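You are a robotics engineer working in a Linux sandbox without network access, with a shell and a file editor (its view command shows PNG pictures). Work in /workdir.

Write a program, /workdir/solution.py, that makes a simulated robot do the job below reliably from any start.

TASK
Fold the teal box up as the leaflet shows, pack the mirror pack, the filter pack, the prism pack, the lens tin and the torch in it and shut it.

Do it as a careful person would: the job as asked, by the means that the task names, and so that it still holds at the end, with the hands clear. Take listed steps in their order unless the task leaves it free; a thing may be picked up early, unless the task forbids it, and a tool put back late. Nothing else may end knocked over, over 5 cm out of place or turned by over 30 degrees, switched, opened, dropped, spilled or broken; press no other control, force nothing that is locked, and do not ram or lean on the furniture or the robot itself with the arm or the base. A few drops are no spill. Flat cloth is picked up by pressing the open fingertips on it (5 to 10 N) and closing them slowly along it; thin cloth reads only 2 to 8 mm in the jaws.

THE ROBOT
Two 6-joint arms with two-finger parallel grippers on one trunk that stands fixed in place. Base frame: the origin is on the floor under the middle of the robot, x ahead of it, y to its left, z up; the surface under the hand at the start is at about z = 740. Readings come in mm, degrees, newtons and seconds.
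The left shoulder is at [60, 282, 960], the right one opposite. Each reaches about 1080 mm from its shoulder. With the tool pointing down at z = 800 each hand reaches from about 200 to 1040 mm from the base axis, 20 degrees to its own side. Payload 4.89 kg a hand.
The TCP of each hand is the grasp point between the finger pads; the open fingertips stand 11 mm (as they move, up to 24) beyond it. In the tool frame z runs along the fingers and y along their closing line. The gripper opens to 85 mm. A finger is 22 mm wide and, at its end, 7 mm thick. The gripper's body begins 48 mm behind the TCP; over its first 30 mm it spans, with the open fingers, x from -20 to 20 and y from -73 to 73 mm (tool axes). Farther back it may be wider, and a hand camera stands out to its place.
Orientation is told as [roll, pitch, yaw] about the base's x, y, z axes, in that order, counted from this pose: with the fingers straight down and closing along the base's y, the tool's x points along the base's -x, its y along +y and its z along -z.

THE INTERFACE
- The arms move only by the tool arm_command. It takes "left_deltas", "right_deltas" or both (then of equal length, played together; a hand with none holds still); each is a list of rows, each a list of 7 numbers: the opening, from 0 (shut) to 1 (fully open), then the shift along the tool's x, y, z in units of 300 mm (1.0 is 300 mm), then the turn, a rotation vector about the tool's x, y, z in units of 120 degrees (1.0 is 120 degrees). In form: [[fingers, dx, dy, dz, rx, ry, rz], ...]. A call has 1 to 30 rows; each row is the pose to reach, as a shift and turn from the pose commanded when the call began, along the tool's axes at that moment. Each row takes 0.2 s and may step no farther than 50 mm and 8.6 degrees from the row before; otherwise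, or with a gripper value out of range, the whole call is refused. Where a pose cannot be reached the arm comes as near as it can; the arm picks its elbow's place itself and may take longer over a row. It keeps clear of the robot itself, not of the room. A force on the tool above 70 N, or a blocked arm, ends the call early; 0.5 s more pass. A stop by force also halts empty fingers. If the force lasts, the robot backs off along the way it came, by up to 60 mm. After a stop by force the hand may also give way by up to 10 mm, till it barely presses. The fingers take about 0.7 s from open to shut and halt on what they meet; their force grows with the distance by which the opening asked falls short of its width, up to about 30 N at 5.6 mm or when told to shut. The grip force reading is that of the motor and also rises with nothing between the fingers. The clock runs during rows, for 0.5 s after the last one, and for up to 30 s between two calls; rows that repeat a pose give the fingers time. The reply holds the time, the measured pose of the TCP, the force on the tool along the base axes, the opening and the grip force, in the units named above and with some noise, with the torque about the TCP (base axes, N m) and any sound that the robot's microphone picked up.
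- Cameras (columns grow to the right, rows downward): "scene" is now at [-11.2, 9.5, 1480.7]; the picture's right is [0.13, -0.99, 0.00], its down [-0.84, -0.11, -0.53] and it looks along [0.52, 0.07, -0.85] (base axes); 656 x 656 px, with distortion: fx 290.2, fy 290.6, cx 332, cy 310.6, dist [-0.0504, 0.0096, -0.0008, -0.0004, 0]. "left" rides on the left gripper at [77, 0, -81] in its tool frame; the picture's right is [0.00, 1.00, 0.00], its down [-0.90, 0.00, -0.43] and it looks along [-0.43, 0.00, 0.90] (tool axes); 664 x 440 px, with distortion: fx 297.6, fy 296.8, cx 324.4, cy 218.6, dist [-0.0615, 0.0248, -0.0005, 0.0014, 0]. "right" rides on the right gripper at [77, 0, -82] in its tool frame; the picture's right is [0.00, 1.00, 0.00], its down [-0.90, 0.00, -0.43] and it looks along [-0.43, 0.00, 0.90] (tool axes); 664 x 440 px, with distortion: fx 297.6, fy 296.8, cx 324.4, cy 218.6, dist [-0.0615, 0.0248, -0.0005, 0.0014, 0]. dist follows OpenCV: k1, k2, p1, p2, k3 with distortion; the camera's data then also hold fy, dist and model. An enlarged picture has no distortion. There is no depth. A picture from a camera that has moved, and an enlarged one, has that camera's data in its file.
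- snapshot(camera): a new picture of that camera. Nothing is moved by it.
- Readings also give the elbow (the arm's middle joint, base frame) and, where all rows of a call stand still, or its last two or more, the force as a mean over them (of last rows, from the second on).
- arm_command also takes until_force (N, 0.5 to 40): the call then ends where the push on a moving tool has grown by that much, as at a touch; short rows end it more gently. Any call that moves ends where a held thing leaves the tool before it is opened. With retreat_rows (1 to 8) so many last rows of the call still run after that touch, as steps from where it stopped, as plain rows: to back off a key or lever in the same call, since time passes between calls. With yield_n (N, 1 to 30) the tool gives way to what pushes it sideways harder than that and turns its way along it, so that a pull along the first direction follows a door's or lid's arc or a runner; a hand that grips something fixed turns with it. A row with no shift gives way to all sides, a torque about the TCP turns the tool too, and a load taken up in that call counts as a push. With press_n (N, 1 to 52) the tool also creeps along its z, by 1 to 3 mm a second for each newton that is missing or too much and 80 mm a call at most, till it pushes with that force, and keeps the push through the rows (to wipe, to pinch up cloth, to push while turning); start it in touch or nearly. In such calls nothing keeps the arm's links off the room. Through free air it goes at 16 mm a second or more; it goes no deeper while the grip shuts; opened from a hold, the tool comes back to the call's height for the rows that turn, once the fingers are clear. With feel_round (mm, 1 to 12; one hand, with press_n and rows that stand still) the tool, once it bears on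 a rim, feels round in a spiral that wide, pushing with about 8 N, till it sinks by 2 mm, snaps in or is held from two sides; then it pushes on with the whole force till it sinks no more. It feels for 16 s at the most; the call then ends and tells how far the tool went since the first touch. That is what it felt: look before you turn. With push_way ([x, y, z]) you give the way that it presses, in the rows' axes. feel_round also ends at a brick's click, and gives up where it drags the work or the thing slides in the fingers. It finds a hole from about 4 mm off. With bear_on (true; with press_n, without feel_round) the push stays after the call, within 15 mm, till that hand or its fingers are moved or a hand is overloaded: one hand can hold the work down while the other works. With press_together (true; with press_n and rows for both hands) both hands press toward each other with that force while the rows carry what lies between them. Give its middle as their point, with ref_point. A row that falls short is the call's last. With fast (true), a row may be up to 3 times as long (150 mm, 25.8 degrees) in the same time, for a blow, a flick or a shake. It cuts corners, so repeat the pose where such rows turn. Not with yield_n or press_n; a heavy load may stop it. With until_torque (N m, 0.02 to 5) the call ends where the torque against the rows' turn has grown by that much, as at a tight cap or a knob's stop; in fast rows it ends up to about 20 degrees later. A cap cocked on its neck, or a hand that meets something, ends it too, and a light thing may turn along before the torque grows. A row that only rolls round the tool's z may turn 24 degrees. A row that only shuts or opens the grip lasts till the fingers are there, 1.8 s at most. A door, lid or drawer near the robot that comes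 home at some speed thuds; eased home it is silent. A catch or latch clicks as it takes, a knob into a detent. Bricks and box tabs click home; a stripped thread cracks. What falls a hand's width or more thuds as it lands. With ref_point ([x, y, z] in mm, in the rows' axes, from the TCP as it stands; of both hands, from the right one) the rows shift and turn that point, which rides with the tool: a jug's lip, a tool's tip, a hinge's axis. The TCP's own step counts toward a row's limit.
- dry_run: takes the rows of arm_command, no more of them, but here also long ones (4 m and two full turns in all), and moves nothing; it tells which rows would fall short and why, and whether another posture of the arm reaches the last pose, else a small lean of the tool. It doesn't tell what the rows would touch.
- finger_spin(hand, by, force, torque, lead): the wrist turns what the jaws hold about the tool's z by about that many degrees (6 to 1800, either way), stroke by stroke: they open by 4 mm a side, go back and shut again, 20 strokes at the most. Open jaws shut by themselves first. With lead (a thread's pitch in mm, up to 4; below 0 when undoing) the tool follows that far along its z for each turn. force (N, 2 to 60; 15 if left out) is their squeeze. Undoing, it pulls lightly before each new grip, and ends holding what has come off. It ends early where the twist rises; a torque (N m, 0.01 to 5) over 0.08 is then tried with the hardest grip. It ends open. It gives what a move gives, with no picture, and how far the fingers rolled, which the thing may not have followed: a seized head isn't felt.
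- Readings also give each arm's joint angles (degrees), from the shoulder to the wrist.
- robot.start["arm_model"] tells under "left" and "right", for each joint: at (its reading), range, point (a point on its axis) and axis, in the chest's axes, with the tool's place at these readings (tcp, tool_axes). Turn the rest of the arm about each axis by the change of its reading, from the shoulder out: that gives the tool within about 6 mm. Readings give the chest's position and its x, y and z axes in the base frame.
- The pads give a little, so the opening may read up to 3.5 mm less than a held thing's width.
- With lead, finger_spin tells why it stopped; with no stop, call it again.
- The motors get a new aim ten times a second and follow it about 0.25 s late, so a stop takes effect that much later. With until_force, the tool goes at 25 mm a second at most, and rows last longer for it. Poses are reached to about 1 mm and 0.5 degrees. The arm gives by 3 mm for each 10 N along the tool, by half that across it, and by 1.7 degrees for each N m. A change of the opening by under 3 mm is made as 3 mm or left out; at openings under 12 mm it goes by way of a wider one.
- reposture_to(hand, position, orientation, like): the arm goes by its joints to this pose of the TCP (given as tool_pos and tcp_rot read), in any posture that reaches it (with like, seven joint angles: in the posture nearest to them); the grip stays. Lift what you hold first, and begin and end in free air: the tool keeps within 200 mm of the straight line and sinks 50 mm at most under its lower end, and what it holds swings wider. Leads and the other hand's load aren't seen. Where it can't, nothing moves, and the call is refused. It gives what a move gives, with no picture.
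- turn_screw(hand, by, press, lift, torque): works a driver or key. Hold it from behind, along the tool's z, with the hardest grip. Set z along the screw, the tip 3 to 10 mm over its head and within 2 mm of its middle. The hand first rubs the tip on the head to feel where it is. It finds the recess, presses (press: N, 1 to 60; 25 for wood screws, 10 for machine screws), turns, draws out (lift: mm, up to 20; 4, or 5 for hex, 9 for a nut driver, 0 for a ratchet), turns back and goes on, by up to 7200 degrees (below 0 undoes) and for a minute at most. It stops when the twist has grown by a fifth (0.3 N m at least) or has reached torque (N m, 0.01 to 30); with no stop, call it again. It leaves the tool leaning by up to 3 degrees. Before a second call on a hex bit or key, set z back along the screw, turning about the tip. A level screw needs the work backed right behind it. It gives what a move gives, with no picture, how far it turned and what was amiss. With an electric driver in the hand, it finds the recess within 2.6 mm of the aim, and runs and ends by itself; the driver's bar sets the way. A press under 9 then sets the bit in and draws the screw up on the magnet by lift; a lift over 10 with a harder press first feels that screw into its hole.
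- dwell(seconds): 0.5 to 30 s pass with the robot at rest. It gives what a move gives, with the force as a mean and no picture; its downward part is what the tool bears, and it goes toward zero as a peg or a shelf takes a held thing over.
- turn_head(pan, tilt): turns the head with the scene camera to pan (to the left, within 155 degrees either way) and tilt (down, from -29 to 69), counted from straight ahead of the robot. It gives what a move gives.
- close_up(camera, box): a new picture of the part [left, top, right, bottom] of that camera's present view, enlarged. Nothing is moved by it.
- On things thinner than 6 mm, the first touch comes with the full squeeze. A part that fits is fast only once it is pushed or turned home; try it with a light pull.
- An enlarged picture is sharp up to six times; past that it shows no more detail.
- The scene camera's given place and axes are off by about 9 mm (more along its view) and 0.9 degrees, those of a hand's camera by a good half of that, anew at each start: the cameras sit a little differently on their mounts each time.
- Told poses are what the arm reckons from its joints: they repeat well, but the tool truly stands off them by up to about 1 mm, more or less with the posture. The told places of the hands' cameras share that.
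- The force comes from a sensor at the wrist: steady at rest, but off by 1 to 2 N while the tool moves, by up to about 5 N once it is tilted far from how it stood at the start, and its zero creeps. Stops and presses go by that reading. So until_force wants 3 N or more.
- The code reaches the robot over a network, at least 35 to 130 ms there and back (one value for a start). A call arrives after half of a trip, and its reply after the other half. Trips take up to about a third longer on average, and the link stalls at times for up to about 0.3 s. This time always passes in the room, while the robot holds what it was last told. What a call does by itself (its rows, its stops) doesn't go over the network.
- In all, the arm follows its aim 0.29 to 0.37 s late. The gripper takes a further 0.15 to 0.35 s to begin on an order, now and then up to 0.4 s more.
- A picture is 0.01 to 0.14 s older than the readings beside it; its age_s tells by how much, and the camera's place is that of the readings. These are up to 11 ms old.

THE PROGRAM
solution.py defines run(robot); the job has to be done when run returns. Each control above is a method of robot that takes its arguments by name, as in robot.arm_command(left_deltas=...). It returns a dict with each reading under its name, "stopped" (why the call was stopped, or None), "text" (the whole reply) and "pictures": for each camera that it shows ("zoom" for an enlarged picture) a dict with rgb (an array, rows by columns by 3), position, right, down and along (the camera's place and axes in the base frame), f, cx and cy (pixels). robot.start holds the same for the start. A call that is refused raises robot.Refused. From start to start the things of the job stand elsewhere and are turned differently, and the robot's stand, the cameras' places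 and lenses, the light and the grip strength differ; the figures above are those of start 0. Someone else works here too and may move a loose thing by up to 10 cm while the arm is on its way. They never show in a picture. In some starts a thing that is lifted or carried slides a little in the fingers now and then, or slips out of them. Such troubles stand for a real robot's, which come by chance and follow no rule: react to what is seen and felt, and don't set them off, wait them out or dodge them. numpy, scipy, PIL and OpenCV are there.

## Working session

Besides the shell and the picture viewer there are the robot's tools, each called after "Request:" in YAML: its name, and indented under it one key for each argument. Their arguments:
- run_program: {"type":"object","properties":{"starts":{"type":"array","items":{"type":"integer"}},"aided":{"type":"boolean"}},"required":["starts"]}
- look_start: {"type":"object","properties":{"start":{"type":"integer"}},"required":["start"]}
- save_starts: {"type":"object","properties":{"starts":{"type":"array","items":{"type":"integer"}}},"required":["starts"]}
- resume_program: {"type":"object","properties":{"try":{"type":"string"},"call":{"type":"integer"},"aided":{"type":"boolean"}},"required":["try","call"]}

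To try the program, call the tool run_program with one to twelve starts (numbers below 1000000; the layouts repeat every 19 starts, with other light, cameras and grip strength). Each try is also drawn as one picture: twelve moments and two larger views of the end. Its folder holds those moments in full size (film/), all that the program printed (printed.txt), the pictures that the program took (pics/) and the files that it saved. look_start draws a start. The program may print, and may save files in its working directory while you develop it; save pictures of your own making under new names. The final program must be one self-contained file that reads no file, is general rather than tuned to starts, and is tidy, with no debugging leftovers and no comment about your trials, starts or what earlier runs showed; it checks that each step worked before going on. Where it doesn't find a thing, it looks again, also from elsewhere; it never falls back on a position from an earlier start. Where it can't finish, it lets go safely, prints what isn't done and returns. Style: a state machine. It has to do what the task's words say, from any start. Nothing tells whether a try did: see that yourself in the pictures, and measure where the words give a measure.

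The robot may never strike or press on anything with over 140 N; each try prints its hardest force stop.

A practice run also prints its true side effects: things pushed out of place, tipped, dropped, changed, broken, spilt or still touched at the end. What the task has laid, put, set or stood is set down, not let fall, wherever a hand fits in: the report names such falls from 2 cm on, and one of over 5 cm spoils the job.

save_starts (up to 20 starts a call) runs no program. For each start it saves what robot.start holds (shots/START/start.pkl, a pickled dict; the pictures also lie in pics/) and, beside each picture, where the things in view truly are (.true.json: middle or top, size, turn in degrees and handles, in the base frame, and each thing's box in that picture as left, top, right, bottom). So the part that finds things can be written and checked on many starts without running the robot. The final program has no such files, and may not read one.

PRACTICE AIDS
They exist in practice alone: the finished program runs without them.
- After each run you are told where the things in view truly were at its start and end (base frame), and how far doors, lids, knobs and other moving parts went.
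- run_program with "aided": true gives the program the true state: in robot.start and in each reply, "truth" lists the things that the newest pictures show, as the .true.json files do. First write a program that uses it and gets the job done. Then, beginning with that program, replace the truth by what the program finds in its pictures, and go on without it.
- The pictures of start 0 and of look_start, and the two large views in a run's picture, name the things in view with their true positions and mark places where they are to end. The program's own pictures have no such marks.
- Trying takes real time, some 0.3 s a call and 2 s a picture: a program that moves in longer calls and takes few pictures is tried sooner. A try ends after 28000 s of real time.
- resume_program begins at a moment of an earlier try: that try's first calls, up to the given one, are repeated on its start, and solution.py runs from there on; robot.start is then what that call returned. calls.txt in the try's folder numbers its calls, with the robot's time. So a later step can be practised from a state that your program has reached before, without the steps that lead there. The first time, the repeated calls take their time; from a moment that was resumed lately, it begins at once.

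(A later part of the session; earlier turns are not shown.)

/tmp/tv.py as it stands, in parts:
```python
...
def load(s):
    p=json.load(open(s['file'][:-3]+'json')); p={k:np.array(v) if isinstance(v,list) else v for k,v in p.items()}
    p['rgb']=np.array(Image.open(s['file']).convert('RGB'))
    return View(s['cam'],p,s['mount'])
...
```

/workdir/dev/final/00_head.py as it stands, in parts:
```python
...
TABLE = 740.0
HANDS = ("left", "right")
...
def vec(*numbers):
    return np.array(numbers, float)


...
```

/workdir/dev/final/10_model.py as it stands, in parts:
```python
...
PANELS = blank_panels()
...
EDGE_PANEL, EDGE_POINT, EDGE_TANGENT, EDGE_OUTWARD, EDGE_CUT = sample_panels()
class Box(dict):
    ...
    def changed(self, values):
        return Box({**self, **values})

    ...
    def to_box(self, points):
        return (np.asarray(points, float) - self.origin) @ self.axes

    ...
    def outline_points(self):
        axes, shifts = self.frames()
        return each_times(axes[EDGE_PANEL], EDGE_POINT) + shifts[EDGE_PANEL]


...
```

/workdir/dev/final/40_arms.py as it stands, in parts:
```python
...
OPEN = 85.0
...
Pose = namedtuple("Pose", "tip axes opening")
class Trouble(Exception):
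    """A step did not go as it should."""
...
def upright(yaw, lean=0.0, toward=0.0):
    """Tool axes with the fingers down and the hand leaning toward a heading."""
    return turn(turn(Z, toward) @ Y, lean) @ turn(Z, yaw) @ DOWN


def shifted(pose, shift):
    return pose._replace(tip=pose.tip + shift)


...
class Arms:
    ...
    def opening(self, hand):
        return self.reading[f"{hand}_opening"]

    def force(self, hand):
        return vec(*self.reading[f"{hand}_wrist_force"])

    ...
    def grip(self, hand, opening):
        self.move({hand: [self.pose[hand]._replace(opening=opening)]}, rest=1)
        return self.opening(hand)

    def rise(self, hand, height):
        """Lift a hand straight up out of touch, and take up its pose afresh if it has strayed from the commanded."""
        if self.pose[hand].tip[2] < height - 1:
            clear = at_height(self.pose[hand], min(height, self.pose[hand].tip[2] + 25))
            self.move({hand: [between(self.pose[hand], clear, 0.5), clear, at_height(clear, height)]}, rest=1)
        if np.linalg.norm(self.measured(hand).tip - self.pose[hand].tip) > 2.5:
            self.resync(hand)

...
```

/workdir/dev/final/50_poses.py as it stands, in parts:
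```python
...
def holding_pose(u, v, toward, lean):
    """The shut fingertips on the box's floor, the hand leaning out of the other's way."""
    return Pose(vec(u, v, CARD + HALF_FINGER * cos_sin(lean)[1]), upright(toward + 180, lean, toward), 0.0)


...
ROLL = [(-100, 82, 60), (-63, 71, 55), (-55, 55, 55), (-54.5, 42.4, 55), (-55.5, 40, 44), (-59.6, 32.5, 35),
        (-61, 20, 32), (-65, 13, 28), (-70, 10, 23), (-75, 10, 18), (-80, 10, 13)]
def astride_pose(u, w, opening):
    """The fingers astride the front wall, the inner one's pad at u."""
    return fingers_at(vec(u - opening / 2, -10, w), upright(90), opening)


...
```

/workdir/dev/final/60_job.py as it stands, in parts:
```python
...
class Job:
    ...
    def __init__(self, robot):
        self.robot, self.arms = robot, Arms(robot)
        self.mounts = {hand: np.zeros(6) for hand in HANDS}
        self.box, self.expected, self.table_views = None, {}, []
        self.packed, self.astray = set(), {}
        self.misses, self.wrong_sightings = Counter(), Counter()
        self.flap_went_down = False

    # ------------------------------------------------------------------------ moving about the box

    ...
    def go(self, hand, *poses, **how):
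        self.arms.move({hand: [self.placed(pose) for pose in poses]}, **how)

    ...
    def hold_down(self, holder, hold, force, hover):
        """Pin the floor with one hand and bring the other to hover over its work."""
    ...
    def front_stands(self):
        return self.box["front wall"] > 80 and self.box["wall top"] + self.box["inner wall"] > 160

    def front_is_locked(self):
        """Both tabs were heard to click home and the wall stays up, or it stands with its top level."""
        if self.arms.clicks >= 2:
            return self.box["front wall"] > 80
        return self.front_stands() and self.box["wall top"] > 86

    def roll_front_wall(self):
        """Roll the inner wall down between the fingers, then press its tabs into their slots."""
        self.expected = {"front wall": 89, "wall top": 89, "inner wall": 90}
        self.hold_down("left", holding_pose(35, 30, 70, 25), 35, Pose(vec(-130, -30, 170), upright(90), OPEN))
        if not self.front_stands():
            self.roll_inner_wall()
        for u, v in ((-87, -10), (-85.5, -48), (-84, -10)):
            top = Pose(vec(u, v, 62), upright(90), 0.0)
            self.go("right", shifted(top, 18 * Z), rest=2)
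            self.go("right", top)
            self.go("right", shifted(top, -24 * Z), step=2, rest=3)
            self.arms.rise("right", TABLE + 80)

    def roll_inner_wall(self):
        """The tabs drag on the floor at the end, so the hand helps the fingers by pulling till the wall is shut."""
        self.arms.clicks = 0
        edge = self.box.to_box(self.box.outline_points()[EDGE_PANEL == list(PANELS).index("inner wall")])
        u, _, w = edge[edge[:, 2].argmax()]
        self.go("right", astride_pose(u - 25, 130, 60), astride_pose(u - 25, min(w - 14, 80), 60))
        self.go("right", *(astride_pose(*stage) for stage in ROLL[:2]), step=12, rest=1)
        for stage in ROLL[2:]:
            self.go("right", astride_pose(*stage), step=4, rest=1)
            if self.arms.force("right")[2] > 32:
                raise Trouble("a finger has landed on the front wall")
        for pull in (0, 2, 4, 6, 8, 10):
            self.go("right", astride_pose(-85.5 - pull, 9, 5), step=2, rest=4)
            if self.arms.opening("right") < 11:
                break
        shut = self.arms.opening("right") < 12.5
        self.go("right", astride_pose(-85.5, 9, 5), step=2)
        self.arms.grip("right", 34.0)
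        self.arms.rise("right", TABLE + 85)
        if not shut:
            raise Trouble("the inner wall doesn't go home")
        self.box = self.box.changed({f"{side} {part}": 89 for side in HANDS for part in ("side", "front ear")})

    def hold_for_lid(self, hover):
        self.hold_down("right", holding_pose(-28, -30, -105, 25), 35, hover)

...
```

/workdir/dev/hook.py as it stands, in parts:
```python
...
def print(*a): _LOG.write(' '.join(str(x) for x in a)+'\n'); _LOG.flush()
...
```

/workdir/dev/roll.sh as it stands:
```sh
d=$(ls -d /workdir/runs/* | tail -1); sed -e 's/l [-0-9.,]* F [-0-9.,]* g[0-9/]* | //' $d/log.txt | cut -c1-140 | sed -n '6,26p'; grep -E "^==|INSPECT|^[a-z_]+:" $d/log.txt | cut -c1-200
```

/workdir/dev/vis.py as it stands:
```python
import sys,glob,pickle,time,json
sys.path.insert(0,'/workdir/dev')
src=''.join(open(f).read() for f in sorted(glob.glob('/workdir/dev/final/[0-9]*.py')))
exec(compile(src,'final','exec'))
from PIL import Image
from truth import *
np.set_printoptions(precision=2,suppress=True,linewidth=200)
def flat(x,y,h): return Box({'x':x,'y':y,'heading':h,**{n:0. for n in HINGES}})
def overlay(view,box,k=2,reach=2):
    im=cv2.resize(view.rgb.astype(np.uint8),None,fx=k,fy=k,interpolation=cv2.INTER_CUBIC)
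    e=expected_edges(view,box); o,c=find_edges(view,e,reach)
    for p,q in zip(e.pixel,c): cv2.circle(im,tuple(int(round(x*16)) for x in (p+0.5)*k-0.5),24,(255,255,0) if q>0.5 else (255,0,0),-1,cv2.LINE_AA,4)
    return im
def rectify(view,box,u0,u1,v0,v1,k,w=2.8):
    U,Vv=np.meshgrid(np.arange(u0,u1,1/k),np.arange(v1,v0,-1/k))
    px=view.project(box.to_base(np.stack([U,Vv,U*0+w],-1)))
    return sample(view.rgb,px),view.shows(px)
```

```bash
cd /workdir && python3 - <<'E'
import pickle
for s in (129,127,124):
    D=pickle.load(open(f'runs/057_start{s}/data.pkl','rb'))
    for r in D:
        if r['kind']=='inspect' and 140<r['call']<280:
            T=r['truth']; print(s,r['call'],{k:round(T[k],1) for k in ('left side','right side','left front ear','right front ear','front wall','wall top','inner wall') if k in T})
E
cat dev/rec.py; cat dev/build.py
```

```text
129 146 {'left side': 87.6, 'right side': 87.2, 'left front ear': 79.9, 'right front ear': 79.8, 'front wall': 0.0, 'wall top': 0.0, 'inner wall': -0.0}
129 171 {'left side': 83.7, 'right side': 83.7, 'left front ear': 82.5, 'right front ear': 82.5, 'front wall': 51.8, 'wall top': 31.8, 'inner wall': 16.3}
129 212 {'left side': 89.6, 'right side': 89.5, 'left front ear': 89.6, 'right front ear': 89.6, 'front wall': 89.7, 'wall top': 69.9, 'inner wall': 107.4}
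129 225 {'left side': 89.6, 'right side': 89.5, 'left front ear': 89.6, 'right front ear': 89.6, 'front wall': 89.6, 'wall top': 70.0, 'inner wall': 106.8}
129 250 {'left side': 89.2, 'right side': 89.1, 'left front ear': 89.6, 'right front ear': 89.6, 'front wall': 89.5, 'wall top': 70.0, 'inner wall': 105.5}
129 272 {'left side': 87.4, 'right side': 87.4, 'left front ear': 85.4, 'right front ear': 85.3, 'front wall': 52.3, 'wall top': 53.4, 'inner wall': 64.0}
127 147 {'left side': 87.2, 'right side': 87.5, 'left front ear': 81.3, 'right front ear': 81.2, 'front wall': 0.0, 'wall top': 0.0, 'inner wall': -0.0}
127 172 {'left side': 84.9, 'right side': 84.9, 'left front ear': 83.4, 'right front ear': 83.4, 'front wall': 51.8, 'wall top': 36.2, 'inner wall': 12.5}
127 211 {'left side': 89.6, 'right side': 89.7, 'left front ear': 89.6, 'right front ear': 89.6, 'front wall': 89.4, 'wall top': 92.3, 'inner wall': 86.8}
127 224 {'left side': 89.6, 'right side': 89.7, 'left front ear': 89.6, 'right front ear': 89.6, 'front wall': 89.4, 'wall top': 92.3, 'inner wall': 86.8}
127 249 {'left side': 89.6, 'right side': 89.6, 'left front ear': 89.6, 'right front ear': 89.6, 'front wall': 89.4, 'wall top': 92.3, 'inner wall': 86.9}
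127 271 {'left side': 89.6, 'right side': 89.6, 'left front ear': 89.6, 'right front ear': 89.6, 'front wall': 89.4, 'wall top': 92.2, 'inner wall': 86.9}
124 147 {'left side': 88.1, 'right side': 86.8, 'left front ear': 79.0, 'right front ear': 80.0, 'front wall': 0.0, 'wall top': -0.0, 'inner wall': -0.0}
124 172 {'left side': 87.1, 'right side': 86.5, 'left front ear': 84.9, 'right front ear': 84.4, 'front wall': 50.4, 'wall top': 45.5, 'inner wall': 1.5}
124 212 {'left side': 90.0, 'right side': 89.9, 'left front ear': 89.6, 'right front ear': 89.6, 'front wall': 89.4, 'wall top': 93.0, 'inner wall': 86.1}
124 225 {'left side': 90.0, 'right side': 89.9, 'left front ear': 89.6, 'right front ear': 89.6, 'front wall': 89.4, 'wall top': 93.0, 'inner wall': 86.1}
124 250 {'left side': 90.0, 'right side': 89.9, 'left front ear': 89.6, 'right front ear': 89.6, 'front wall': 89.4, 'wall top': 93.0, 'inner wall': 86.2}
124 272 {'left side': 89.9, 'right side': 89.8, 'left front ear': 89.6, 'right front ear': 89.6, 'front wall': 89.4, 'wall top': 92.9, 'inner wall': 86.2}
exec(open('/workdir/dev/vis.py').read())
def records(run):
    d=glob.glob(f'/workdir/runs/{run}')[0]; return d,pickle.load(open(d+'/data.pkl','rb'))
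def picfile(d,n):
    calls=[int(l.split()[0]) for l in open(d+'/calls.txt') if 'snapshot' in l]
    files=sorted((f for f in glob.glob(d+'/pics/*.png') if not f.split('/')[-1].startswith('000')),key=lambda f:int(f.split('/')[-1].split('_')[0]))
    return files[calls.index(n)-len(calls)]
def views_of(d,r):
    out=[]
    for cam,p in r['views']:
        f=picfile(d,p['n'])
        out.append(View(cam,{**p,'rgb':np.array(Image.open(f).convert('RGB'))},r['mounts'].get(cam,np.zeros(6))))
    return out
def tile(ims,cols):
    h=max(i.shape[0] for i in ims); w=max(i.shape[1] for i in ims); rows=-(-len(ims)//cols)
    M=np.zeros((rows*h,cols*w,3),np.uint8)
    for k,i in enumerate(ims): M[k//cols*h:k//cols*h+i.shape[0],k%cols*w:k%cols*w+i.shape[1]]=i
    return M
if __name__=='__main__' and len(sys.argv)>2 and sys.argv[0].endswith('rec.py'):
    d,D=records(sys.argv[1]); ims=[]
    for r in D:
        if str(r['call']) in sys.argv[2:]:
            ims+=[overlay(v,Box(r['after']),k=1.3) for v in views_of(d,r) if v.camera!='scene']
    Image.fromarray(tile(ims,2)).save('/tmp/m.png')
"""build.py final | dev [override] | resume RUN CALL STATE [override]"""
import sys,glob,pickle,numpy as np,py_compile
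src=''.join(open(f).read() for f in sorted(glob.glob('/workdir/dev/final/[0-9]*.py')))
if sys.argv[1]!='final':
    R=None
    if sys.argv[1]=='resume':
        D=pickle.load(open(glob.glob(f'/workdir/runs/{sys.argv[2]}')[0]+'/data.pkl','rb')); d=[d for d in D if d['call']==int(sys.argv[3])][0]
        R=dict(only='only' in sys.argv,call=d['call'],state=sys.argv[4],box={k:float(v) for k,v in {**d['after'],**{k:v for k,v in d['truth'].items() if abs(v-d['after'][k])>3}}.items()},mounts={h:[float(x) for x in m] for h,m in d['mounts'].items()},packed=list(d['packed']))
    src+=open('/workdir/dev/hook.py').read().replace('__OVERRIDE__',str('override' in sys.argv)).replace('__RESUME__',repr(R))
open('/workdir/solution.py','w').write(src); py_compile.compile('/workdir/solution.py',doraise=True); print(len(src.splitlines()),'lines')
```

```bash
cd /workdir && python3 - <<'E'
import glob,re,collections
C=collections.Counter()
for d in sorted(glob.glob('runs/0[45]*_start*')):
    try: L=open(d+'/log.txt').read().split('== ')
    except: continue
    ro=[s for s in L if s.startswith('roll_front_wall')]
    if not ro: continue
    s=ro[0]; lines=s.splitlines()
    n=sum(l.count('click') for l in lines if 'heard' in l)
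    # last pinch line and first press
    idx=[i for i,l in enumerate(lines) if re.search(r'R [-\d.,]+ F [-\d.,]+ g3[345]/0',l) and re.search(r'iw=(\d+)',l) and int(re.search(r'iw=(\d+)',l).group(1))>85]
    def short(l):
        m=re.search(r'R ([-\d.,]+) F ([-\d.,]+) (g\d+/\d+) \| (fw=\d+ wt=\d+ iw=\d+)?',l); return ' '.join(x or '' for x in m.groups()) if m else ''
    pr=[l for l in lines if re.search(r'R [-\d.]+,[-\d.]+,(4\d|5[0-4])\.\d F [-\d.]+,[-\d.]+,[123]\d',l) and 'g0' in l]
    print(d[5:],len(ro),'clk',n,'|',short(lines[idx[0]-2]) if idx else '', '|', short(lines[idx[0]])[-20:] if idx else '','|',[re.search(r'R [-\d.]+,[-\d.]+,([\d.]+)',l).group(1) for l in pr])
E
```

```text
041_start0 1 clk 2 |  |  | ['50.4']
041_start7 1 clk 2 |  |  | ['50.2']
043_start10 2 clk 0 |  |  | []
043_start11 4 clk 0 |  |  | ['50.2', '50.1', '50.0']
043_start16 1 clk 2 |  |  | ['49.5']
043_start18 1 clk 2 |  |  | ['49.9']
043_start2 4 clk 0 |  |  | ['50.0', '50.3', '50.3']
044_start1 1 clk 2 | -87.7,-10.0,11.9 6.4,-1.7,4.9 g9/11 fw=90 wt=74 iw=107 | 0 fw=90 wt=75 iw=104 | ['50.5']
044_start11 1 clk 2 | -87.7,-9.4,11.9 10.3,2.4,4.8 g9/9 fw=90 wt=72 iw=108 | 0 fw=90 wt=75 iw=104 | ['50.6']
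044_start16 1 clk 2 | -88.7,-9.5,13.9 2.9,-1.0,7.2 g9/26 fw=90 wt=72 iw=108 | 0 fw=90 wt=76 iw=103 | ['49.8']
044_start2 1 clk 2 | -87.6,-9.6,13.3 11.1,1.8,7.7 g9/17 fw=90 wt=71 iw=110 | 0 fw=90 wt=74 iw=104 | ['50.2']
044_start3 1 clk 2 | -86.1,-9.8,12.8 3.5,-1.1,9.2 g9/20 fw=90 wt=71 iw=109 | 0 fw=90 wt=77 iw=102 | ['49.8']
044_start5 1 clk 2 | -87.5,-9.6,13.5 10.3,-1.5,5.8 g9/12 fw=90 wt=71 iw=109 | 0 fw=90 wt=76 iw=103 | ['50.8']
045_start19 1 clk 2 | -85.5,-10.0,10.2 6.0,-1.7,-0.7 g9/27 fw=90 wt=80 iw=100 | /0 fw=90 wt=80 iw=99 | ['50.1', '49.9', '50.0']
045_start23 1 clk 2 | -86.6,-9.9,12.3 12.2,1.0,6.6 g9/12 fw=90 wt=72 iw=109 | 0 fw=90 wt=77 iw=102 | ['50.5', '50.4', '50.3']
045_start25 1 clk 2 | -88.2,-9.5,13.2 9.1,1.1,4.1 g10/19 fw=90 wt=72 iw=108 | 0 fw=90 wt=78 iw=101 | ['50.6', '50.1', '49.9']
045_start26 1 clk 2 | -88.2,-9.8,11.0 4.9,0.9,3.9 g9/14 fw=90 wt=72 iw=109 | 0 fw=90 wt=77 iw=102 | ['50.3', '50.1', '50.2']
045_start27 1 clk 2 | -85.9,-10.5,13.0 4.2,-1.4,9.7 g9/19 fw=90 wt=71 iw=109 | 0 fw=90 wt=76 iw=102 | ['50.6', '50.3', '50.3']
045_start28 1 clk 2 | -86.5,-10.1,12.6 2.5,0.1,7.3 g10/19 fw=90 wt=70 iw=109 | 0 fw=90 wt=76 iw=103 | ['50.5', '50.4', '50.1']
045_start31 1 clk 2 | -88.2,-9.5,14.2 5.1,-2.0,6.6 g10/13 fw=90 wt=71 iw=109 | 0 fw=90 wt=75 iw=104 | ['50.7', '50.2', '49.8']
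045_start32 1 clk 2 | -87.5,-9.6,13.1 2.3,1.8,6.6 g9/28 fw=90 wt=71 iw=109 | 0 fw=90 wt=75 iw=104 | ['50.7', '50.4', '50.2']
045_start33 1 clk 2 | -88.3,-9.2,14.6 6.8,2.1,10.2 g9/33 fw=90 wt=70 iw=110 | 0 fw=90 wt=76 iw=103 | ['50.2', '50.0', '49.9']
045_start34 1 clk 2 | -87.6,-9.8,9.4 3.2,3.1,0.9 g9/29 fw=90 wt=80 iw=101 | /0 fw=90 wt=80 iw=99 | ['50.2', '49.9', '49.7']
045_start36 1 clk 2 | -87.6,-9.4,14.1 0.5,-0.0,10.9 g9/30 fw=90 wt=72 iw=108 | 0 fw=90 wt=76 iw=103 | ['50.4', '50.1', '50.1']
046_start39 1 clk 2 | -87.6,-9.6,11.8 3.6,-0.1,4.3 g9/19 fw=90 wt=70 iw=110 | 0 fw=90 wt=75 iw=104 | ['50.3', '49.9', '49.8']
046_start40 1 clk 2 | -86.9,-9.9,12.7 2.8,0.3,8.8 g9/17 fw=90 wt=72 iw=108 | 0 fw=90 wt=78 iw=101 | ['50.3', '50.2', '50.3']
046_start41 1 clk 2 | -87.7,-10.1,11.5 10.6,0.5,2.7 g10/11 fw=90 wt=70 iw=109 | 0 fw=90 wt=77 iw=102 | ['49.9', '49.6', '49.4']
046_start43 1 clk 2 | -87.5,-10.1,11.4 1.9,1.4,5.0 g9/24 fw=90 wt=71 iw=109 | 0 fw=90 wt=74 iw=105 | ['50.3', '50.1', '49.9']
046_start44 1 clk 2 | -87.0,-10.0,12.6 2.8,-1.7,7.7 g10/15 fw=90 wt=70 iw=109 | 0 fw=90 wt=76 iw=103 | ['50.5', '50.3', '49.8']
046_start48 1 clk 2 | -86.3,-9.5,13.0 3.2,-1.0,8.3 g9/14 fw=90 wt=72 iw=108 | 0 fw=90 wt=77 iw=102 | ['50.9', '50.6', '50.5']
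046_start49 1 clk 2 | -86.8,-10.2,11.2 2.2,-0.5,4.8 g10/12 fw=90 wt=70 iw=109 | 0 fw=90 wt=76 iw=103 | ['50.4', '50.1', '50.1']
046_start52 1 clk 2 | -88.8,-9.3,14.9 5.9,2.6,9.7 g9/18 fw=90 wt=71 iw=109 | 0 fw=90 wt=76 iw=102 | ['49.8', '49.7', '49.2']
046_start54 2 clk 0 |  |  | ['45.8', '46.1']
046_start56 1 clk 2 | -87.5,-9.6,12.3 1.4,-2.4,7.1 g9/13 fw=90 wt=74 iw=106 | 0 fw=90 wt=78 iw=101 | ['51.1', '50.7', '50.4']
047_start54 2 clk 0 |  |  | []
049_start100 1 clk 2 | -87.9,-10.3,9.7 1.5,1.5,1.5 g10/23 fw=90 wt=78 iw=102 | 0 fw=90 wt=79 iw=100 | ['50.8', '50.4', '50.5']
049_start101 1 clk 2 | -88.2,-9.4,13.1 -0.9,-3.6,7.9 g9/24 fw=90 wt=71 iw=109 | 0 fw=90 wt=76 iw=103 | ['50.2', '50.0', '49.8']
049_start102 1 clk 2 | -87.7,-9.7,12.5 10.4,-0.5,6.2 g9/16 fw=90 wt=70 iw=110 | 0 fw=90 wt=75 iw=104 | ['50.8', '50.5', '50.4']
049_start103 1 clk 0 | -87.3,-10.3,9.1 2.6,-2.1,0.7 g9/18 fw=91 wt=58 iw=121 | 0 fw=89 wt=50 iw=112 | ['49.8', '50.1', '50.2']
049_start104 1 clk 2 | -86.8,-9.6,11.3 4.1,-1.1,5.7 g9/15 fw=90 wt=71 iw=109 | 0 fw=90 wt=75 iw=104 | ['50.7', '50.5', '50.5']
049_start105 1 clk 2 | -87.8,-9.9,10.8 3.6,-0.8,1.9 g10/16 fw=90 wt=72 iw=109 | 0 fw=90 wt=76 iw=102 | ['50.4', '50.6', '50.1']
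049_start106 1 clk 2 | -87.5,-9.8,13.5 0.8,-1.8,8.1 g9/18 fw=90 wt=72 iw=108 | 0 fw=90 wt=76 iw=102 | ['50.7', '50.1', '50.0']
049_start107 1 clk 2 | -88.1,-9.6,13.6 -0.3,0.6,7.1 g9/16 fw=90 wt=73 iw=108 | 0 fw=90 wt=76 iw=103 | ['50.3', '50.1', '49.7']
049_start108 1 clk 2 | -86.9,-9.9,13.0 9.1,-0.3,7.0 g9/10 fw=90 wt=75 iw=105 | 0 fw=90 wt=78 iw=101 | ['50.5', '50.3', '50.1']
049_start109 1 clk 2 | -87.1,-9.1,13.4 5.1,2.2,8.1 g9/28 fw=90 wt=71 iw=109 | 0 fw=90 wt=76 iw=103 | ['50.0', '49.9', '49.9']
049_start110 1 clk 2 | -86.9,-9.3,11.8 3.8,-2.3,7.3 g9/15 fw=90 wt=71 iw=109 | 0 fw=90 wt=77 iw=102 | ['50.4', '50.2', '50.0']
049_start111 1 clk 2 | -87.2,-10.1,11.5 9.1,-0.8,5.9 g9/11 fw=90 wt=71 iw=109 | 0 fw=90 wt=78 iw=101 | ['50.2', '50.1', '50.2']
050_start103 1 clk 2 | -86.7,-11.8,13.4 1.7,-2.5,6.4 g10/18 fw=90 wt=70 iw=109 | 0 fw=90 wt=75 iw=104 | ['50.2', '50.2', '50.0']
051_start103 1 clk 0 |  |  | ['49.9', '50.1', '50.0']
052_start54 3 clk 0 |  |  | ['47.5', '49.2', '49.8', '48.2', '46.7']
053_start103 1 clk 2 | -87.2,-9.1,12.6 0.1,-0.2,7.8 g9/29 fw=90 wt=72 iw=109 | 0 fw=90 wt=77 iw=102 | ['50.2', '49.9', '50.0']
054_start112 1 clk 2 | -88.2,-8.7,12.8 6.7,1.9,6.8 g9/14 fw=90 wt=71 iw=109 | 0 fw=90 wt=76 iw=103 | ['49.8', '49.9', '49.7']
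054_start113 1 clk 2 | -88.1,-8.7,14.9 7.6,1.5,10.4 g9/27 fw=90 wt=70 iw=110 | 0 fw=90 wt=77 iw=102 | ['50.5', '50.0', '50.1']
054_start114 1 clk 2 | -87.7,-9.9,12.6 2.4,0.3,6.2 g9/14 fw=90 wt=71 iw=109 | 0 fw=90 wt=77 iw=102 | ['50.6', '50.3', '50.2']
054_start115 1 clk 2 | -87.8,-9.6,11.5 7.8,1.7,4.0 g9/10 fw=90 wt=72 iw=108 | 0 fw=90 wt=78 iw=101 | ['49.9', '49.6', '49.5']
054_start116 1 clk 2 | -87.8,-10.7,12.0 7.7,0.6,6.1 g10/14 fw=90 wt=71 iw=109 | 0 fw=90 wt=76 iw=103 | ['50.2', '50.0', '50.1']
054_start117 1 clk 2 | -89.3,-9.4,13.7 -2.8,-0.9,9.9 g9/18 fw=90 wt=72 iw=108 | 0 fw=90 wt=77 iw=102 | ['50.6', '50.4', '50.1']
054_start118 1 clk 2 | -85.8,-9.3,12.4 2.7,-2.6,6.3 g11/19 fw=90 wt=70 iw=109 | 0 fw=90 wt=77 iw=102 | ['49.3', '49.3', '49.3']
054_start119 1 clk 2 | -86.6,-9.7,14.5 2.2,-1.4,8.0 g10/19 fw=90 wt=70 iw=109 | 0 fw=90 wt=77 iw=102 | ['50.6', '50.5', '50.3']
054_start120 1 clk 2 | -87.6,-9.6,11.8 2.3,-0.5,4.6 g9/14 fw=90 wt=71 iw=109 | 0 fw=90 wt=76 iw=103 | ['49.3', '49.2', '49.2']
054_start121 1 clk 2 | -88.9,-9.1,13.1 13.9,4.1,3.1 g9/14 fw=90 wt=71 iw=109 | 0 fw=90 wt=76 iw=103 | ['50.5', '49.8', '49.9']
054_start122 1 clk 2 | -86.6,-10.8,12.4 4.7,0.9,9.4 g9/17 fw=90 wt=71 iw=109 | 0 fw=90 wt=77 iw=102 | ['50.6', '50.3', '50.2']
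054_start123 1 clk 2 | -87.6,-10.7,13.5 3.7,-2.1,7.7 g9/22 fw=90 wt=71 iw=109 | 0 fw=90 wt=76 iw=103 | ['50.5', '50.3', '50.4']
057_start124 1 clk 2 | -86.1,-10.7,10.9 7.0,0.9,5.9 g10/9 fw=90 wt=73 iw=107 | 0 fw=90 wt=78 iw=101 | ['50.3', '50.4', '50.3']
057_start125 1 clk 2 | -87.1,-9.8,12.4 3.7,-1.9,9.4 g9/23 fw=90 wt=70 iw=110 | 0 fw=90 wt=77 iw=102 | ['50.5', '50.3', '50.1']
057_start126 1 clk 2 | -87.7,-9.4,10.7 5.8,0.2,6.6 g9/18 fw=90 wt=71 iw=109 | 0 fw=90 wt=77 iw=102 | ['50.2', '49.9', '50.0']
057_start127 1 clk 2 | -87.7,-10.0,12.9 0.3,-1.4,8.9 g9/19 fw=90 wt=71 iw=109 | 0 fw=90 wt=76 iw=102 | ['50.5', '50.2', '49.9']
057_start128 1 clk 2 | -86.2,-10.1,12.1 7.8,1.3,6.0 g10/16 fw=90 wt=72 iw=109 | 0 fw=90 wt=77 iw=102 | ['50.7', '50.4', '50.4']
057_start129 1 clk 0 | -87.0,-9.4,14.7 13.8,-0.1,6.2 g11/11 fw=90 wt=70 iw=108 | 0 fw=90 wt=70 iw=109 | ['52.3', '52.2', '52.4']
057_start130 1 clk 2 | -87.0,-10.4,9.8 2.2,0.4,0.6 g9/27 fw=90 wt=81 iw=100 | /0 fw=90 wt=81 iw=98 | ['50.9', '50.5', '50.5']
057_start131 1 clk 2 | -87.3,-8.7,15.9 0.2,-1.8,9.1 g9/22 fw=90 wt=72 iw=108 | 0 fw=90 wt=78 iw=102 | ['50.5', '50.4', '50.4']
057_start132 1 clk 2 | -88.3,-9.1,12.8 10.8,2.7,6.7 g10/14 fw=90 wt=72 iw=108 | 0 fw=90 wt=77 iw=102 | ['50.3', '49.9', '49.7']
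057_start133 1 clk 2 | -86.6,-10.1,12.0 3.7,0.9,3.7 g9/12 fw=90 wt=71 iw=109 | 0 fw=90 wt=78 iw=101 | ['49.8', '49.8', '49.7']
057_start134 1 clk 2 | -86.8,-9.7,12.1 6.8,0.7,6.0 g9/16 fw=90 wt=72 iw=108 | 0 fw=90 wt=77 iw=102 | ['50.7', '50.5', '50.4']
057_start135 1 clk 2 | -86.4,-10.2,13.0 0.2,-1.3,9.1 g9/21 fw=90 wt=71 iw=109 | 0 fw=90 wt=77 iw=102 | ['51.1', '51.1', '50.8']
```

```bash
cd /workdir && cat dev/ed.py && python3 - <<'E'
exec(open('/workdir/dev/ed.py').read())
s=open(J).read() if isinstance(J,str) else None
a=s.index("    def front_is_locked(self):"); b=s.index("    def hold_for_lid(self, hover):")
new='''    def front_is_locked(self):
        """The wall stays up, and both tabs were heard to click home or have been pressed three times."""
        if self.arms.clicks >= 2:
            return self.box["front wall"] > 80
        return self.front_stands() and self.tab_presses >= 3

    def roll_front_wall(self):
        """Roll the inner wall down between the fingers, then press its tabs into their slots."""
        self.expected = {"front wall": 89, "wall top": 89, "inner wall": 90}
        self.hold_down("left", holding_pose(35, 30, 70, 25), 35, Pose(vec(-130, -30, 170), upright(90), OPEN))
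        if not self.front_stands():
            self.arms.clicks = self.tab_presses = 0
            edge = self.box.to_box(self.box.outline_points()[EDGE_PANEL == list(PANELS).index("inner wall")])
            u, _, w = edge[edge[:, 2].argmax()]
            self.go("right", astride_pose(u - 25, 130, 60), astride_pose(u - 25, min(w - 14, 80), 60))
            self.go("right", astride_pose(*ROLL[0]), step=12)
        self.go("right", astride_pose(*ROLL[1]), step=12, rest=1)
        for stage in ROLL[2:]:
            self.go("right", astride_pose(*stage), step=4, rest=1)
            if self.arms.force("right")[2] > 32:
                raise Trouble("a finger has landed on the front wall")
        self.squeeze_front_wall()
        self.press_tabs()

    def squeeze_front_wall(self):
        """The tabs drag on the floor at the end, so the hand helps the fingers by pulling till the wall is shut."""
        before = OPEN
        for pull in (0, 2, 4, 6, 8, 10):
            self.go("right", astride_pose(-85.5 - pull, 9, 5), step=2, rest=4)
            if self.arms.opening("right") < 9.7 or before < 11:
                break
            before = self.arms.opening("right")
        shut = self.arms.opening("right") < 12.5
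        self.go("right", astride_pose(-85.5, 9, 5), step=2)
        self.arms.grip("right", 34.0)
        self.arms.rise("right", TABLE + 85)
        if not shut:
            raise Trouble("the inner wall doesn't go home")
        self.box = self.box.changed({f"{side} {part}": 89 for side in HANDS for part in ("side", "front ear")})

    def press_tabs(self):
        for u, v in ((-87, -10), (-85.5, -48), (-84, -10)):
            top = Pose(vec(u, v, 62), upright(90), 0.0)
            self.go("right", shifted(top, 18 * Z), rest=2)
            self.go("right", top)
            self.go("right", shifted(top, -24 * Z), step=2, rest=3)
            self.arms.rise("right", TABLE + 80)
        self.tab_presses += 1

'''
s=s[:a]+new+s[b:]
s=s.replace("        self.flap_went_down = False\n\n    # ---","        self.tab_presses, self.flap_went_down = 0, False\n\n    # ---",1)
open(J,'w').write(s)
E
grep -n "tab_presses" dev/final/60_job.py
python3 dev/build.py resume 057_start129 212 ROLL only
```

```text
def sub(f,a,b,n=1):
    s=open(f).read(); assert s.count(a)>=1,(f,a[:60]); open(f,'w').write(s.replace(a,b,n))
def cut(f,a,b,new):
    s=open(f).read(); i=s.index(a); j=s.index(b,i); open(f,'w').write(s[:i]+new+s[j:])
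HD,MO,V,G,A,P,J=(f'/workdir/dev/final/{n}.py' for n in '00_head 10_model 20_vision 30_goods 40_arms 50_poses 60_job'.split()); H='/workdir/dev/hook.py'
21:        self.tab_presses, self.flap_went_down = 0, False
345:        return self.front_stands() and self.tab_presses >= 3
352:            self.arms.clicks = self.tab_presses = 0
388:        self.tab_presses += 1
1598 lines
```

Request:
resume_program:
  try: "runs/057_start129"
  call: 212
  aided: true

```text
start 129: the program ran to its end; ended at 602 s after 41 calls; force stops 0; side effects: none; picture: runs/058_start129/film.png
truly, at the start (base frame, mm): teal box middle [436.0, 217.0, 741.0], turned -85.0 degrees; mirror pack middle [479.0, -84.0, 753.0], turned -94.0 degrees; teal box inside top [438.0, 217.0, 743.0], turned -85.0 degrees; filter pack middle [473.0, -174.0, 752.0], turned -94.0 degrees; prism pack middle [394.0, -78.0, 755.0], turned -94.0 degrees; lens tin middle [388.0, -168.0, 753.0], turned -94.0 degrees; torch middle [306.0, -117.0, 753.0], turned -94.0 degrees; blue cloth middle [611.0, -358.0, 766.0], its own corners [[733.0, -355.0, 745.0], [625.0, -395.0, 745.0], [490.0, -385.0, 764.0], [623.0, -365.0, 792.0]], 20% lying open; grey tray middle [635.0, -385.0, 752.0], turned -180.0 degrees; teal box left back ear middle [542.0, 337.0, 741.0], turned to 0.0 degrees (shut 90.0, open 0.0); teal box back wall middle [552.0, 227.0, 741.0], turned to -0.0 degrees (shut 90.0, open 0.0); teal box left lid wing middle [657.0, 336.0, 741.0], turned to 0.0 degrees (shut 90.0, open 0.0); cream goods tray middle [391.0, -123.0, 746.0], turned -94.0 degrees; teal box lid middle [662.0, 235.0, 741.0], turned to 0.0 degrees (shut 90.0, open 0.0); teal box left side middle [427.0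, 328.0, 741.0], turned to 0.0 degrees (shut 90.0, open 0.0); kit box leaflet middle [889.0, -173.0, 873.0], turned -90.0 degrees
truly, at the end (base frame, mm): teal box middle [522.0, 291.0, 741.0], turned -90.0 degrees; mirror pack middle [479.0, -84.0, 753.0], turned -94.0 degrees; teal box inside top [524.0, 291.0, 743.0], turned -90.0 degrees; filter pack middle [473.0, -174.0, 752.0], turned -94.0 degrees; prism pack middle [394.0, -78.0, 755.0], turned -94.0 degrees; lens tin middle [388.0, -168.0, 753.0], turned -94.0 degrees; torch middle [306.0, -117.0, 753.0], turned -94.0 degrees; cream goods tray middle [391.0, -123.0, 746.0], turned -94.0 degrees; teal box left side middle [522.0, 378.0, 766.0], turned to 89.3 degrees (shut 90.0, open 0.0); orange t-shirt middle [645.0, 705.0, 746.0], its own corners (two of the hem, then the upper outer ends) [[811.0, 829.0, 742.0], [478.0, 829.0, 742.0], [576.0, 726.0, 745.0], [713.0, 722.0, 745.0]], the middle of its top edge [645.0, 805.0, 746.0], 49% lying open; teal box wall top middle [433.0, 290.0, 790.0], turned to 88.2 degrees (shut 90.0, open 0.0); teal box left back ear middle [612.0, 351.0, 766.0], turned to 86.3 degrees (shut 90.0, open 0.0); teal box right side middle [522.0, 204.0, 766.0], turned to 89.2 degrees (shut 90.0, open 0.0); teal box inner wall middle [437.0, 290.0, 766.0], turned to 90.9 degrees (shut 90.0, open 0.0); teal box front wall middle [430.0, 290.0, 766.0], turned to 89.4 degrees (shut 90.0, open 0.0); teal box right back ear middle [612.0, 231.0, 766.0], turned to 86.1 degrees (shut 90.0, open 0.0)
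truly, parts that move: teal box left back ear turns from 90 (shut) to 0 (open) degrees: 0 at the start, -27.9 to 145.3 on the way, 86.3 at the end; teal box back wall turns from 90 (shut) to 0 (open) degrees: -0 at the start, -0 to 0.3 on the way, 0.2 at the end; teal box left lid wing turns from 90 (shut) to 0 (open) degrees: 0 at the start, 0 to 0.3 on the way, 0.2 at the end; teal box lid turns from 90 (shut) to 0 (open) degrees: 0 at the start, -0.2 to 0 on the way, -0.2 at the end; teal box left side turns from 90 (shut) to 0 (open) degrees: 0 at the start, 0 to 146.6 on the way, 89.3 at the end; teal box right side turns from 90 (shut) to 0 (open) degrees: 0 at the start, 0 to 146.1 on the way, 89.2 at the end; teal box right front ear turns from 90 (shut) to 0 (open) degrees: -0 at the start, -27.9 to 135.1 on the way, 89.6 at the end; teal box right back ear turns from 90 (shut) to 0 (open) degrees: 0 at the start, -27.9 to 144.9 on the way, 86.1 at the end
 The box is packed and shut.
```

```bash
cd /workdir && cat runs/058_start129/log.txt | sed -e 's/l [-0-9.,]* F [-0-9.,]* g[0-9/]* | //' | cut -c1-170; python3 dev/build.py resume 057_start129 171 ROLL only
```

```text
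== roll_front_wall  #213 523s
    #214 527s L 34.9,30.3,67.5 F -1.7,0.7,-1.4 g0/16 | fw=90 wt=70 iw=107 @521,290
    #215 531s R -129.6,-30.1,170.4 F -0.1,-0.6,-1.2 g85/0 | fw=90 wt=70 iw=107 @521,290
    #216 535s L 35.8,30.7,7.8 F -1.1,0.8,-1.2 g0/10 | fw=90 wt=70 iw=107 @521,290 !! stopped in row 17 (left hand): the force on the tool changed by as much as was asked;
    #217 536s L 35.9,30.7,7.2 F -9.5,-2.2,32.5 g0/10 | fw=90 wt=70 iw=107 @521,290
  CONFIRM #218 536s cpu0.1 x=520.6(-0.4) y=291.1(+1.1) heading=0.6(+0.6) agree 34.0   
    #219 540s R -90.9,-10.6,68.2 F -0.1,-0.6,-1.0 g55/0 | fw=90 wt=70 iw=107 @521,290
    #220 542s R -82.3,-10.4,52.3 F 0.2,-0.4,-1.1 g55/0 | fw=90 wt=70 iw=107 @521,290
    #221 544s R -82.2,-10.6,39.7 F 0.4,-0.4,-0.5 g55/0 | fw=90 wt=70 iw=107 @521,290
    #222 545s R -77.7,-10.6,38.7 F -0.5,-0.5,-1.1 g44/0 | fw=90 wt=70 iw=107 @521,290
    #223 547s R -76.8,-10.8,32.4 F -0.1,-0.3,-1.2 g35/0 | fw=90 wt=70 iw=107 @522,290
    #224 548s R -77.7,-10.4,20.2 F -0.1,0.0,-1.3 g32/0 | fw=90 wt=70 iw=107 @522,290
    #225 550s R -79.1,-10.0,13.3 F 0.3,-0.1,-1.0 g28/0 | fw=90 wt=70 iw=107 @522,291
    #226 552s R -81.1,-10.7,11.2 F 0.2,-0.4,-1.2 g23/0 | fw=90 wt=70 iw=107 @522,291
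    #227 553s R -84.3,-10.6,11.0 F 0.4,0.1,-1.1 g18/0 | fw=90 wt=70 iw=107 @522,291
    #228 555s R -86.8,-10.0,11.7 F 1.3,0.1,-1.7 g13/1 | fw=90 wt=70 iw=107 @522,291
    #229 557s R -87.1,-10.1,11.6 F 4.1,0.9,0.5 g9/8 | fw=90 wt=71 iw=109 @522,291
    #230 558s R -87.0,-10.1,11.6 F 3.8,1.2,0.4 g9/8 | fw=90 wt=71 iw=109 @522,291
    #231 560s R -86.9,-10.5,11.7 F 0.4,-0.3,-1.0 g34/0 | fw=90 wt=74 iw=105 @522,291
    #232 562s R -87.8,-10.7,86.0 F 0.1,-0.2,-1.5 g34/0 | fw=90 wt=75 iw=104 @522,291
    #233 563s R -87.1,-10.2,81.1 F 0.4,-0.4,-1.0 g0/17 | fw=90 wt=75 iw=104 @522,291
    #234 564s R -87.6,-10.5,62.6 F 0.1,-0.8,-0.8 g0/16 | fw=90 wt=75 iw=104 @522,291
    #235 568s R -85.8,-10.2,50.6 F -0.6,-4.8,20.2 g0/10 | fw=90 wt=86 iw=93 @522,291 !! heard: click, click
    #236 569s R -87.6,-10.5,81.4 F 0.1,0.1,-1.8 g0/16 | fw=89 wt=86 iw=93 @522,291
    #237 570s R -86.0,-47.9,81.0 F 0.7,-0.2,-1.1 g0/16 | fw=89 wt=86 iw=93 @522,291
    #238 571s R -86.1,-48.0,63.0 F 0.1,-0.4,-1.0 g0/16 | fw=89 wt=86 iw=93 @522,291
    #239 575s R -84.8,-48.4,50.6 F -2.7,-7.7,22.9 g0/10 | fw=90 wt=88 iw=91 @522,291
    #240 577s R -85.7,-48.1,81.2 F -0.3,0.0,-1.6 g0/16 | fw=89 wt=88 iw=91 @522,291
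    #241 578s R -84.1,-10.4,81.0 F 0.2,-0.0,-0.9 g0/16 | fw=89 wt=88 iw=91 @522,291
    #242 579s R -84.3,-10.5,63.3 F 0.1,-0.3,-1.5 g0/16 | fw=89 wt=88 iw=91 @522,291
    #243 583s R -83.2,-10.4,50.6 F -2.4,-5.4,21.3 g0/10 | fw=90 wt=88 iw=91 @522,291
    #244 584s R -84.3,-10.3,81.1 F 0.4,-0.1,-1.2 g0/16 | fw=89 wt=88 iw=91 @522,291
    #245 586s R -84.3,-10.1,130.8 F 0.1,-0.4,-1.4 g0/16 | fw=89 wt=88 iw=91 @522,291
    #246 588s R -86.2,-350.2,191.1 F 0.3,-0.4,-1.3 g85/0 | fw=89 wt=88 iw=91 @522,291
    #247 591s L 34.9,30.3,226.3 F -1.7,-0.4,-1.7 g0/16 | fw=89 wt=88 iw=91 @522,291
    #248 593s L 130.7,24.4,239.9 F -0.7,0.6,-0.8 g85/0 | wt=88 @522,291
    #250 597s L 23.1,-0.2,240.1 F 0.0,0.5,-0.9 g85/0 | fw=89 wt=88 iw=91 @522,291
  INSPECT #251 597s cpu0.2 x=521.5(-0.5) y=291.7(+0.7) heading=0.5(+0.5) fw=88.9(-0.5) wt=68.2(-20.0) iw=107.4(+16.5) agree 91.0,90.7 OFF wt,iw  
== park ('left',) #251 597s
    #252 600s L -69.3,278.8,189.5 F -0.1,0.3,-0.4 g85/0 |  @522,291
== park ('right',) #252 600s
    #253 602s R -86.8,-350.8,190.9 F -0.0,-0.1,-1.0 g85/0 |  @522,291
The box is packed and shut.
1598 lines
```

Request:
resume_program:
  try: "runs/057_start129"
  call: 171
  aided: true

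```text
start 129: the program ran to its end; ended at 528 s after 45 calls; force stops 0; side effects: none; picture: runs/059_start129/film.png
truly, at the start (base frame, mm): teal box middle [436.0, 217.0, 741.0], turned -85.0 degrees; mirror pack middle [479.0, -84.0, 753.0], turned -94.0 degrees; teal box inside top [438.0, 217.0, 743.0], turned -85.0 degrees; filter pack middle [473.0, -174.0, 752.0], turned -94.0 degrees; prism pack middle [394.0, -78.0, 755.0], turned -94.0 degrees; lens tin middle [388.0, -168.0, 753.0], turned -94.0 degrees; torch middle [306.0, -117.0, 753.0], turned -94.0 degrees; blue cloth middle [611.0, -358.0, 766.0], its own corners [[733.0, -355.0, 745.0], [625.0, -395.0, 745.0], [490.0, -385.0, 764.0], [623.0, -365.0, 792.0]], 20% lying open; grey tray middle [635.0, -385.0, 752.0], turned -180.0 degrees; teal box left back ear middle [542.0, 337.0, 741.0], turned to 0.0 degrees (shut 90.0, open 0.0); teal box back wall middle [552.0, 227.0, 741.0], turned to -0.0 degrees (shut 90.0, open 0.0); teal box left lid wing middle [657.0, 336.0, 741.0], turned to 0.0 degrees (shut 90.0, open 0.0); cream goods tray middle [391.0, -123.0, 746.0], turned -94.0 degrees; teal box lid middle [662.0, 235.0, 741.0], turned to 0.0 degrees (shut 90.0, open 0.0); teal box left side middle [427.0, 328.0, 741.0], turned to 0.0 degrees (shut 90.0, open 0.0); kit box leaflet middle [889.0, -173.0, 873.0], turned -90.0 degrees
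truly, at the end (base frame, mm): teal box middle [521.0, 290.0, 741.0], turned -90.0 degrees; mirror pack middle [479.0, -84.0, 753.0], turned -94.0 degrees; teal box inside top [523.0, 290.0, 743.0], turned -90.0 degrees; filter pack middle [473.0, -174.0, 752.0], turned -94.0 degrees; prism pack middle [394.0, -78.0, 755.0], turned -94.0 degrees; lens tin middle [388.0, -168.0, 753.0], turned -94.0 degrees; torch middle [306.0, -117.0, 753.0], turned -94.0 degrees; cream goods tray middle [391.0, -123.0, 746.0], turned -94.0 degrees; teal box left side middle [521.0, 377.0, 766.0], turned to 89.9 degrees (shut 90.0, open 0.0); orange t-shirt middle [645.0, 705.0, 746.0], its own corners (two of the hem, then the upper outer ends) [[811.0, 829.0, 742.0], [478.0, 829.0, 742.0], [576.0, 726.0, 745.0], [713.0, 722.0, 745.0]], the middle of its top edge [645.0, 805.0, 746.0], 49% lying open; teal box wall top middle [433.0, 290.0, 789.0], turned to 92.8 degrees (shut 90.0, open 0.0); teal box left back ear middle [611.0, 350.0, 766.0], turned to 86.4 degrees (shut 90.0, open 0.0); teal box right side middle [522.0, 204.0, 766.0], turned to 89.8 degrees (shut 90.0, open 0.0); teal box inner wall middle [436.0, 290.0, 766.0], turned to 86.4 degrees (shut 90.0, open 0.0); teal box front wall middle [429.0, 290.0, 766.0], turned to 89.4 degrees (shut 90.0, open 0.0); teal box right back ear middle [612.0, 231.0, 766.0], turned to 86.2 degrees (shut 90.0, open 0.0)
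truly, parts that move: teal box left back ear turns from 90 (shut) to 0 (open) degrees: 0 at the start, -27.9 to 145.3 on the way, 86.4 at the end; teal box back wall turns from 90 (shut) to 0 (open) degrees: -0 at the start, -0 to 0.3 on the way, 0.2 at the end; teal box left lid wing turns from 90 (shut) to 0 (open) degrees: 0 at the start, 0 to 0.3 on the way, 0.2 at the end; teal box lid turns from 90 (shut) to 0 (open) degrees: 0 at the start, -0.2 to 0 on the way, -0.2 at the end; teal box left side turns from 90 (shut) to 0 (open) degrees: 0 at the start, 0 to 146.6 on the way, 89.9 at the end; teal box right side turns from 90 (shut) to 0 (open) degrees: 0 at the start, 0 to 146.1 on the way, 89.8 at the end; teal box right front ear turns from 90 (shut) to 0 (open) degrees: -0 at the start, -27.9 to 135.1 on the way, 89.6 at the end; teal box right back ear turns from 90 (shut) to 0 (open) degrees: 0 at the start, -27.9 to 144.9 on the way, 86.2 at the end
 The box is packed and shut.
```

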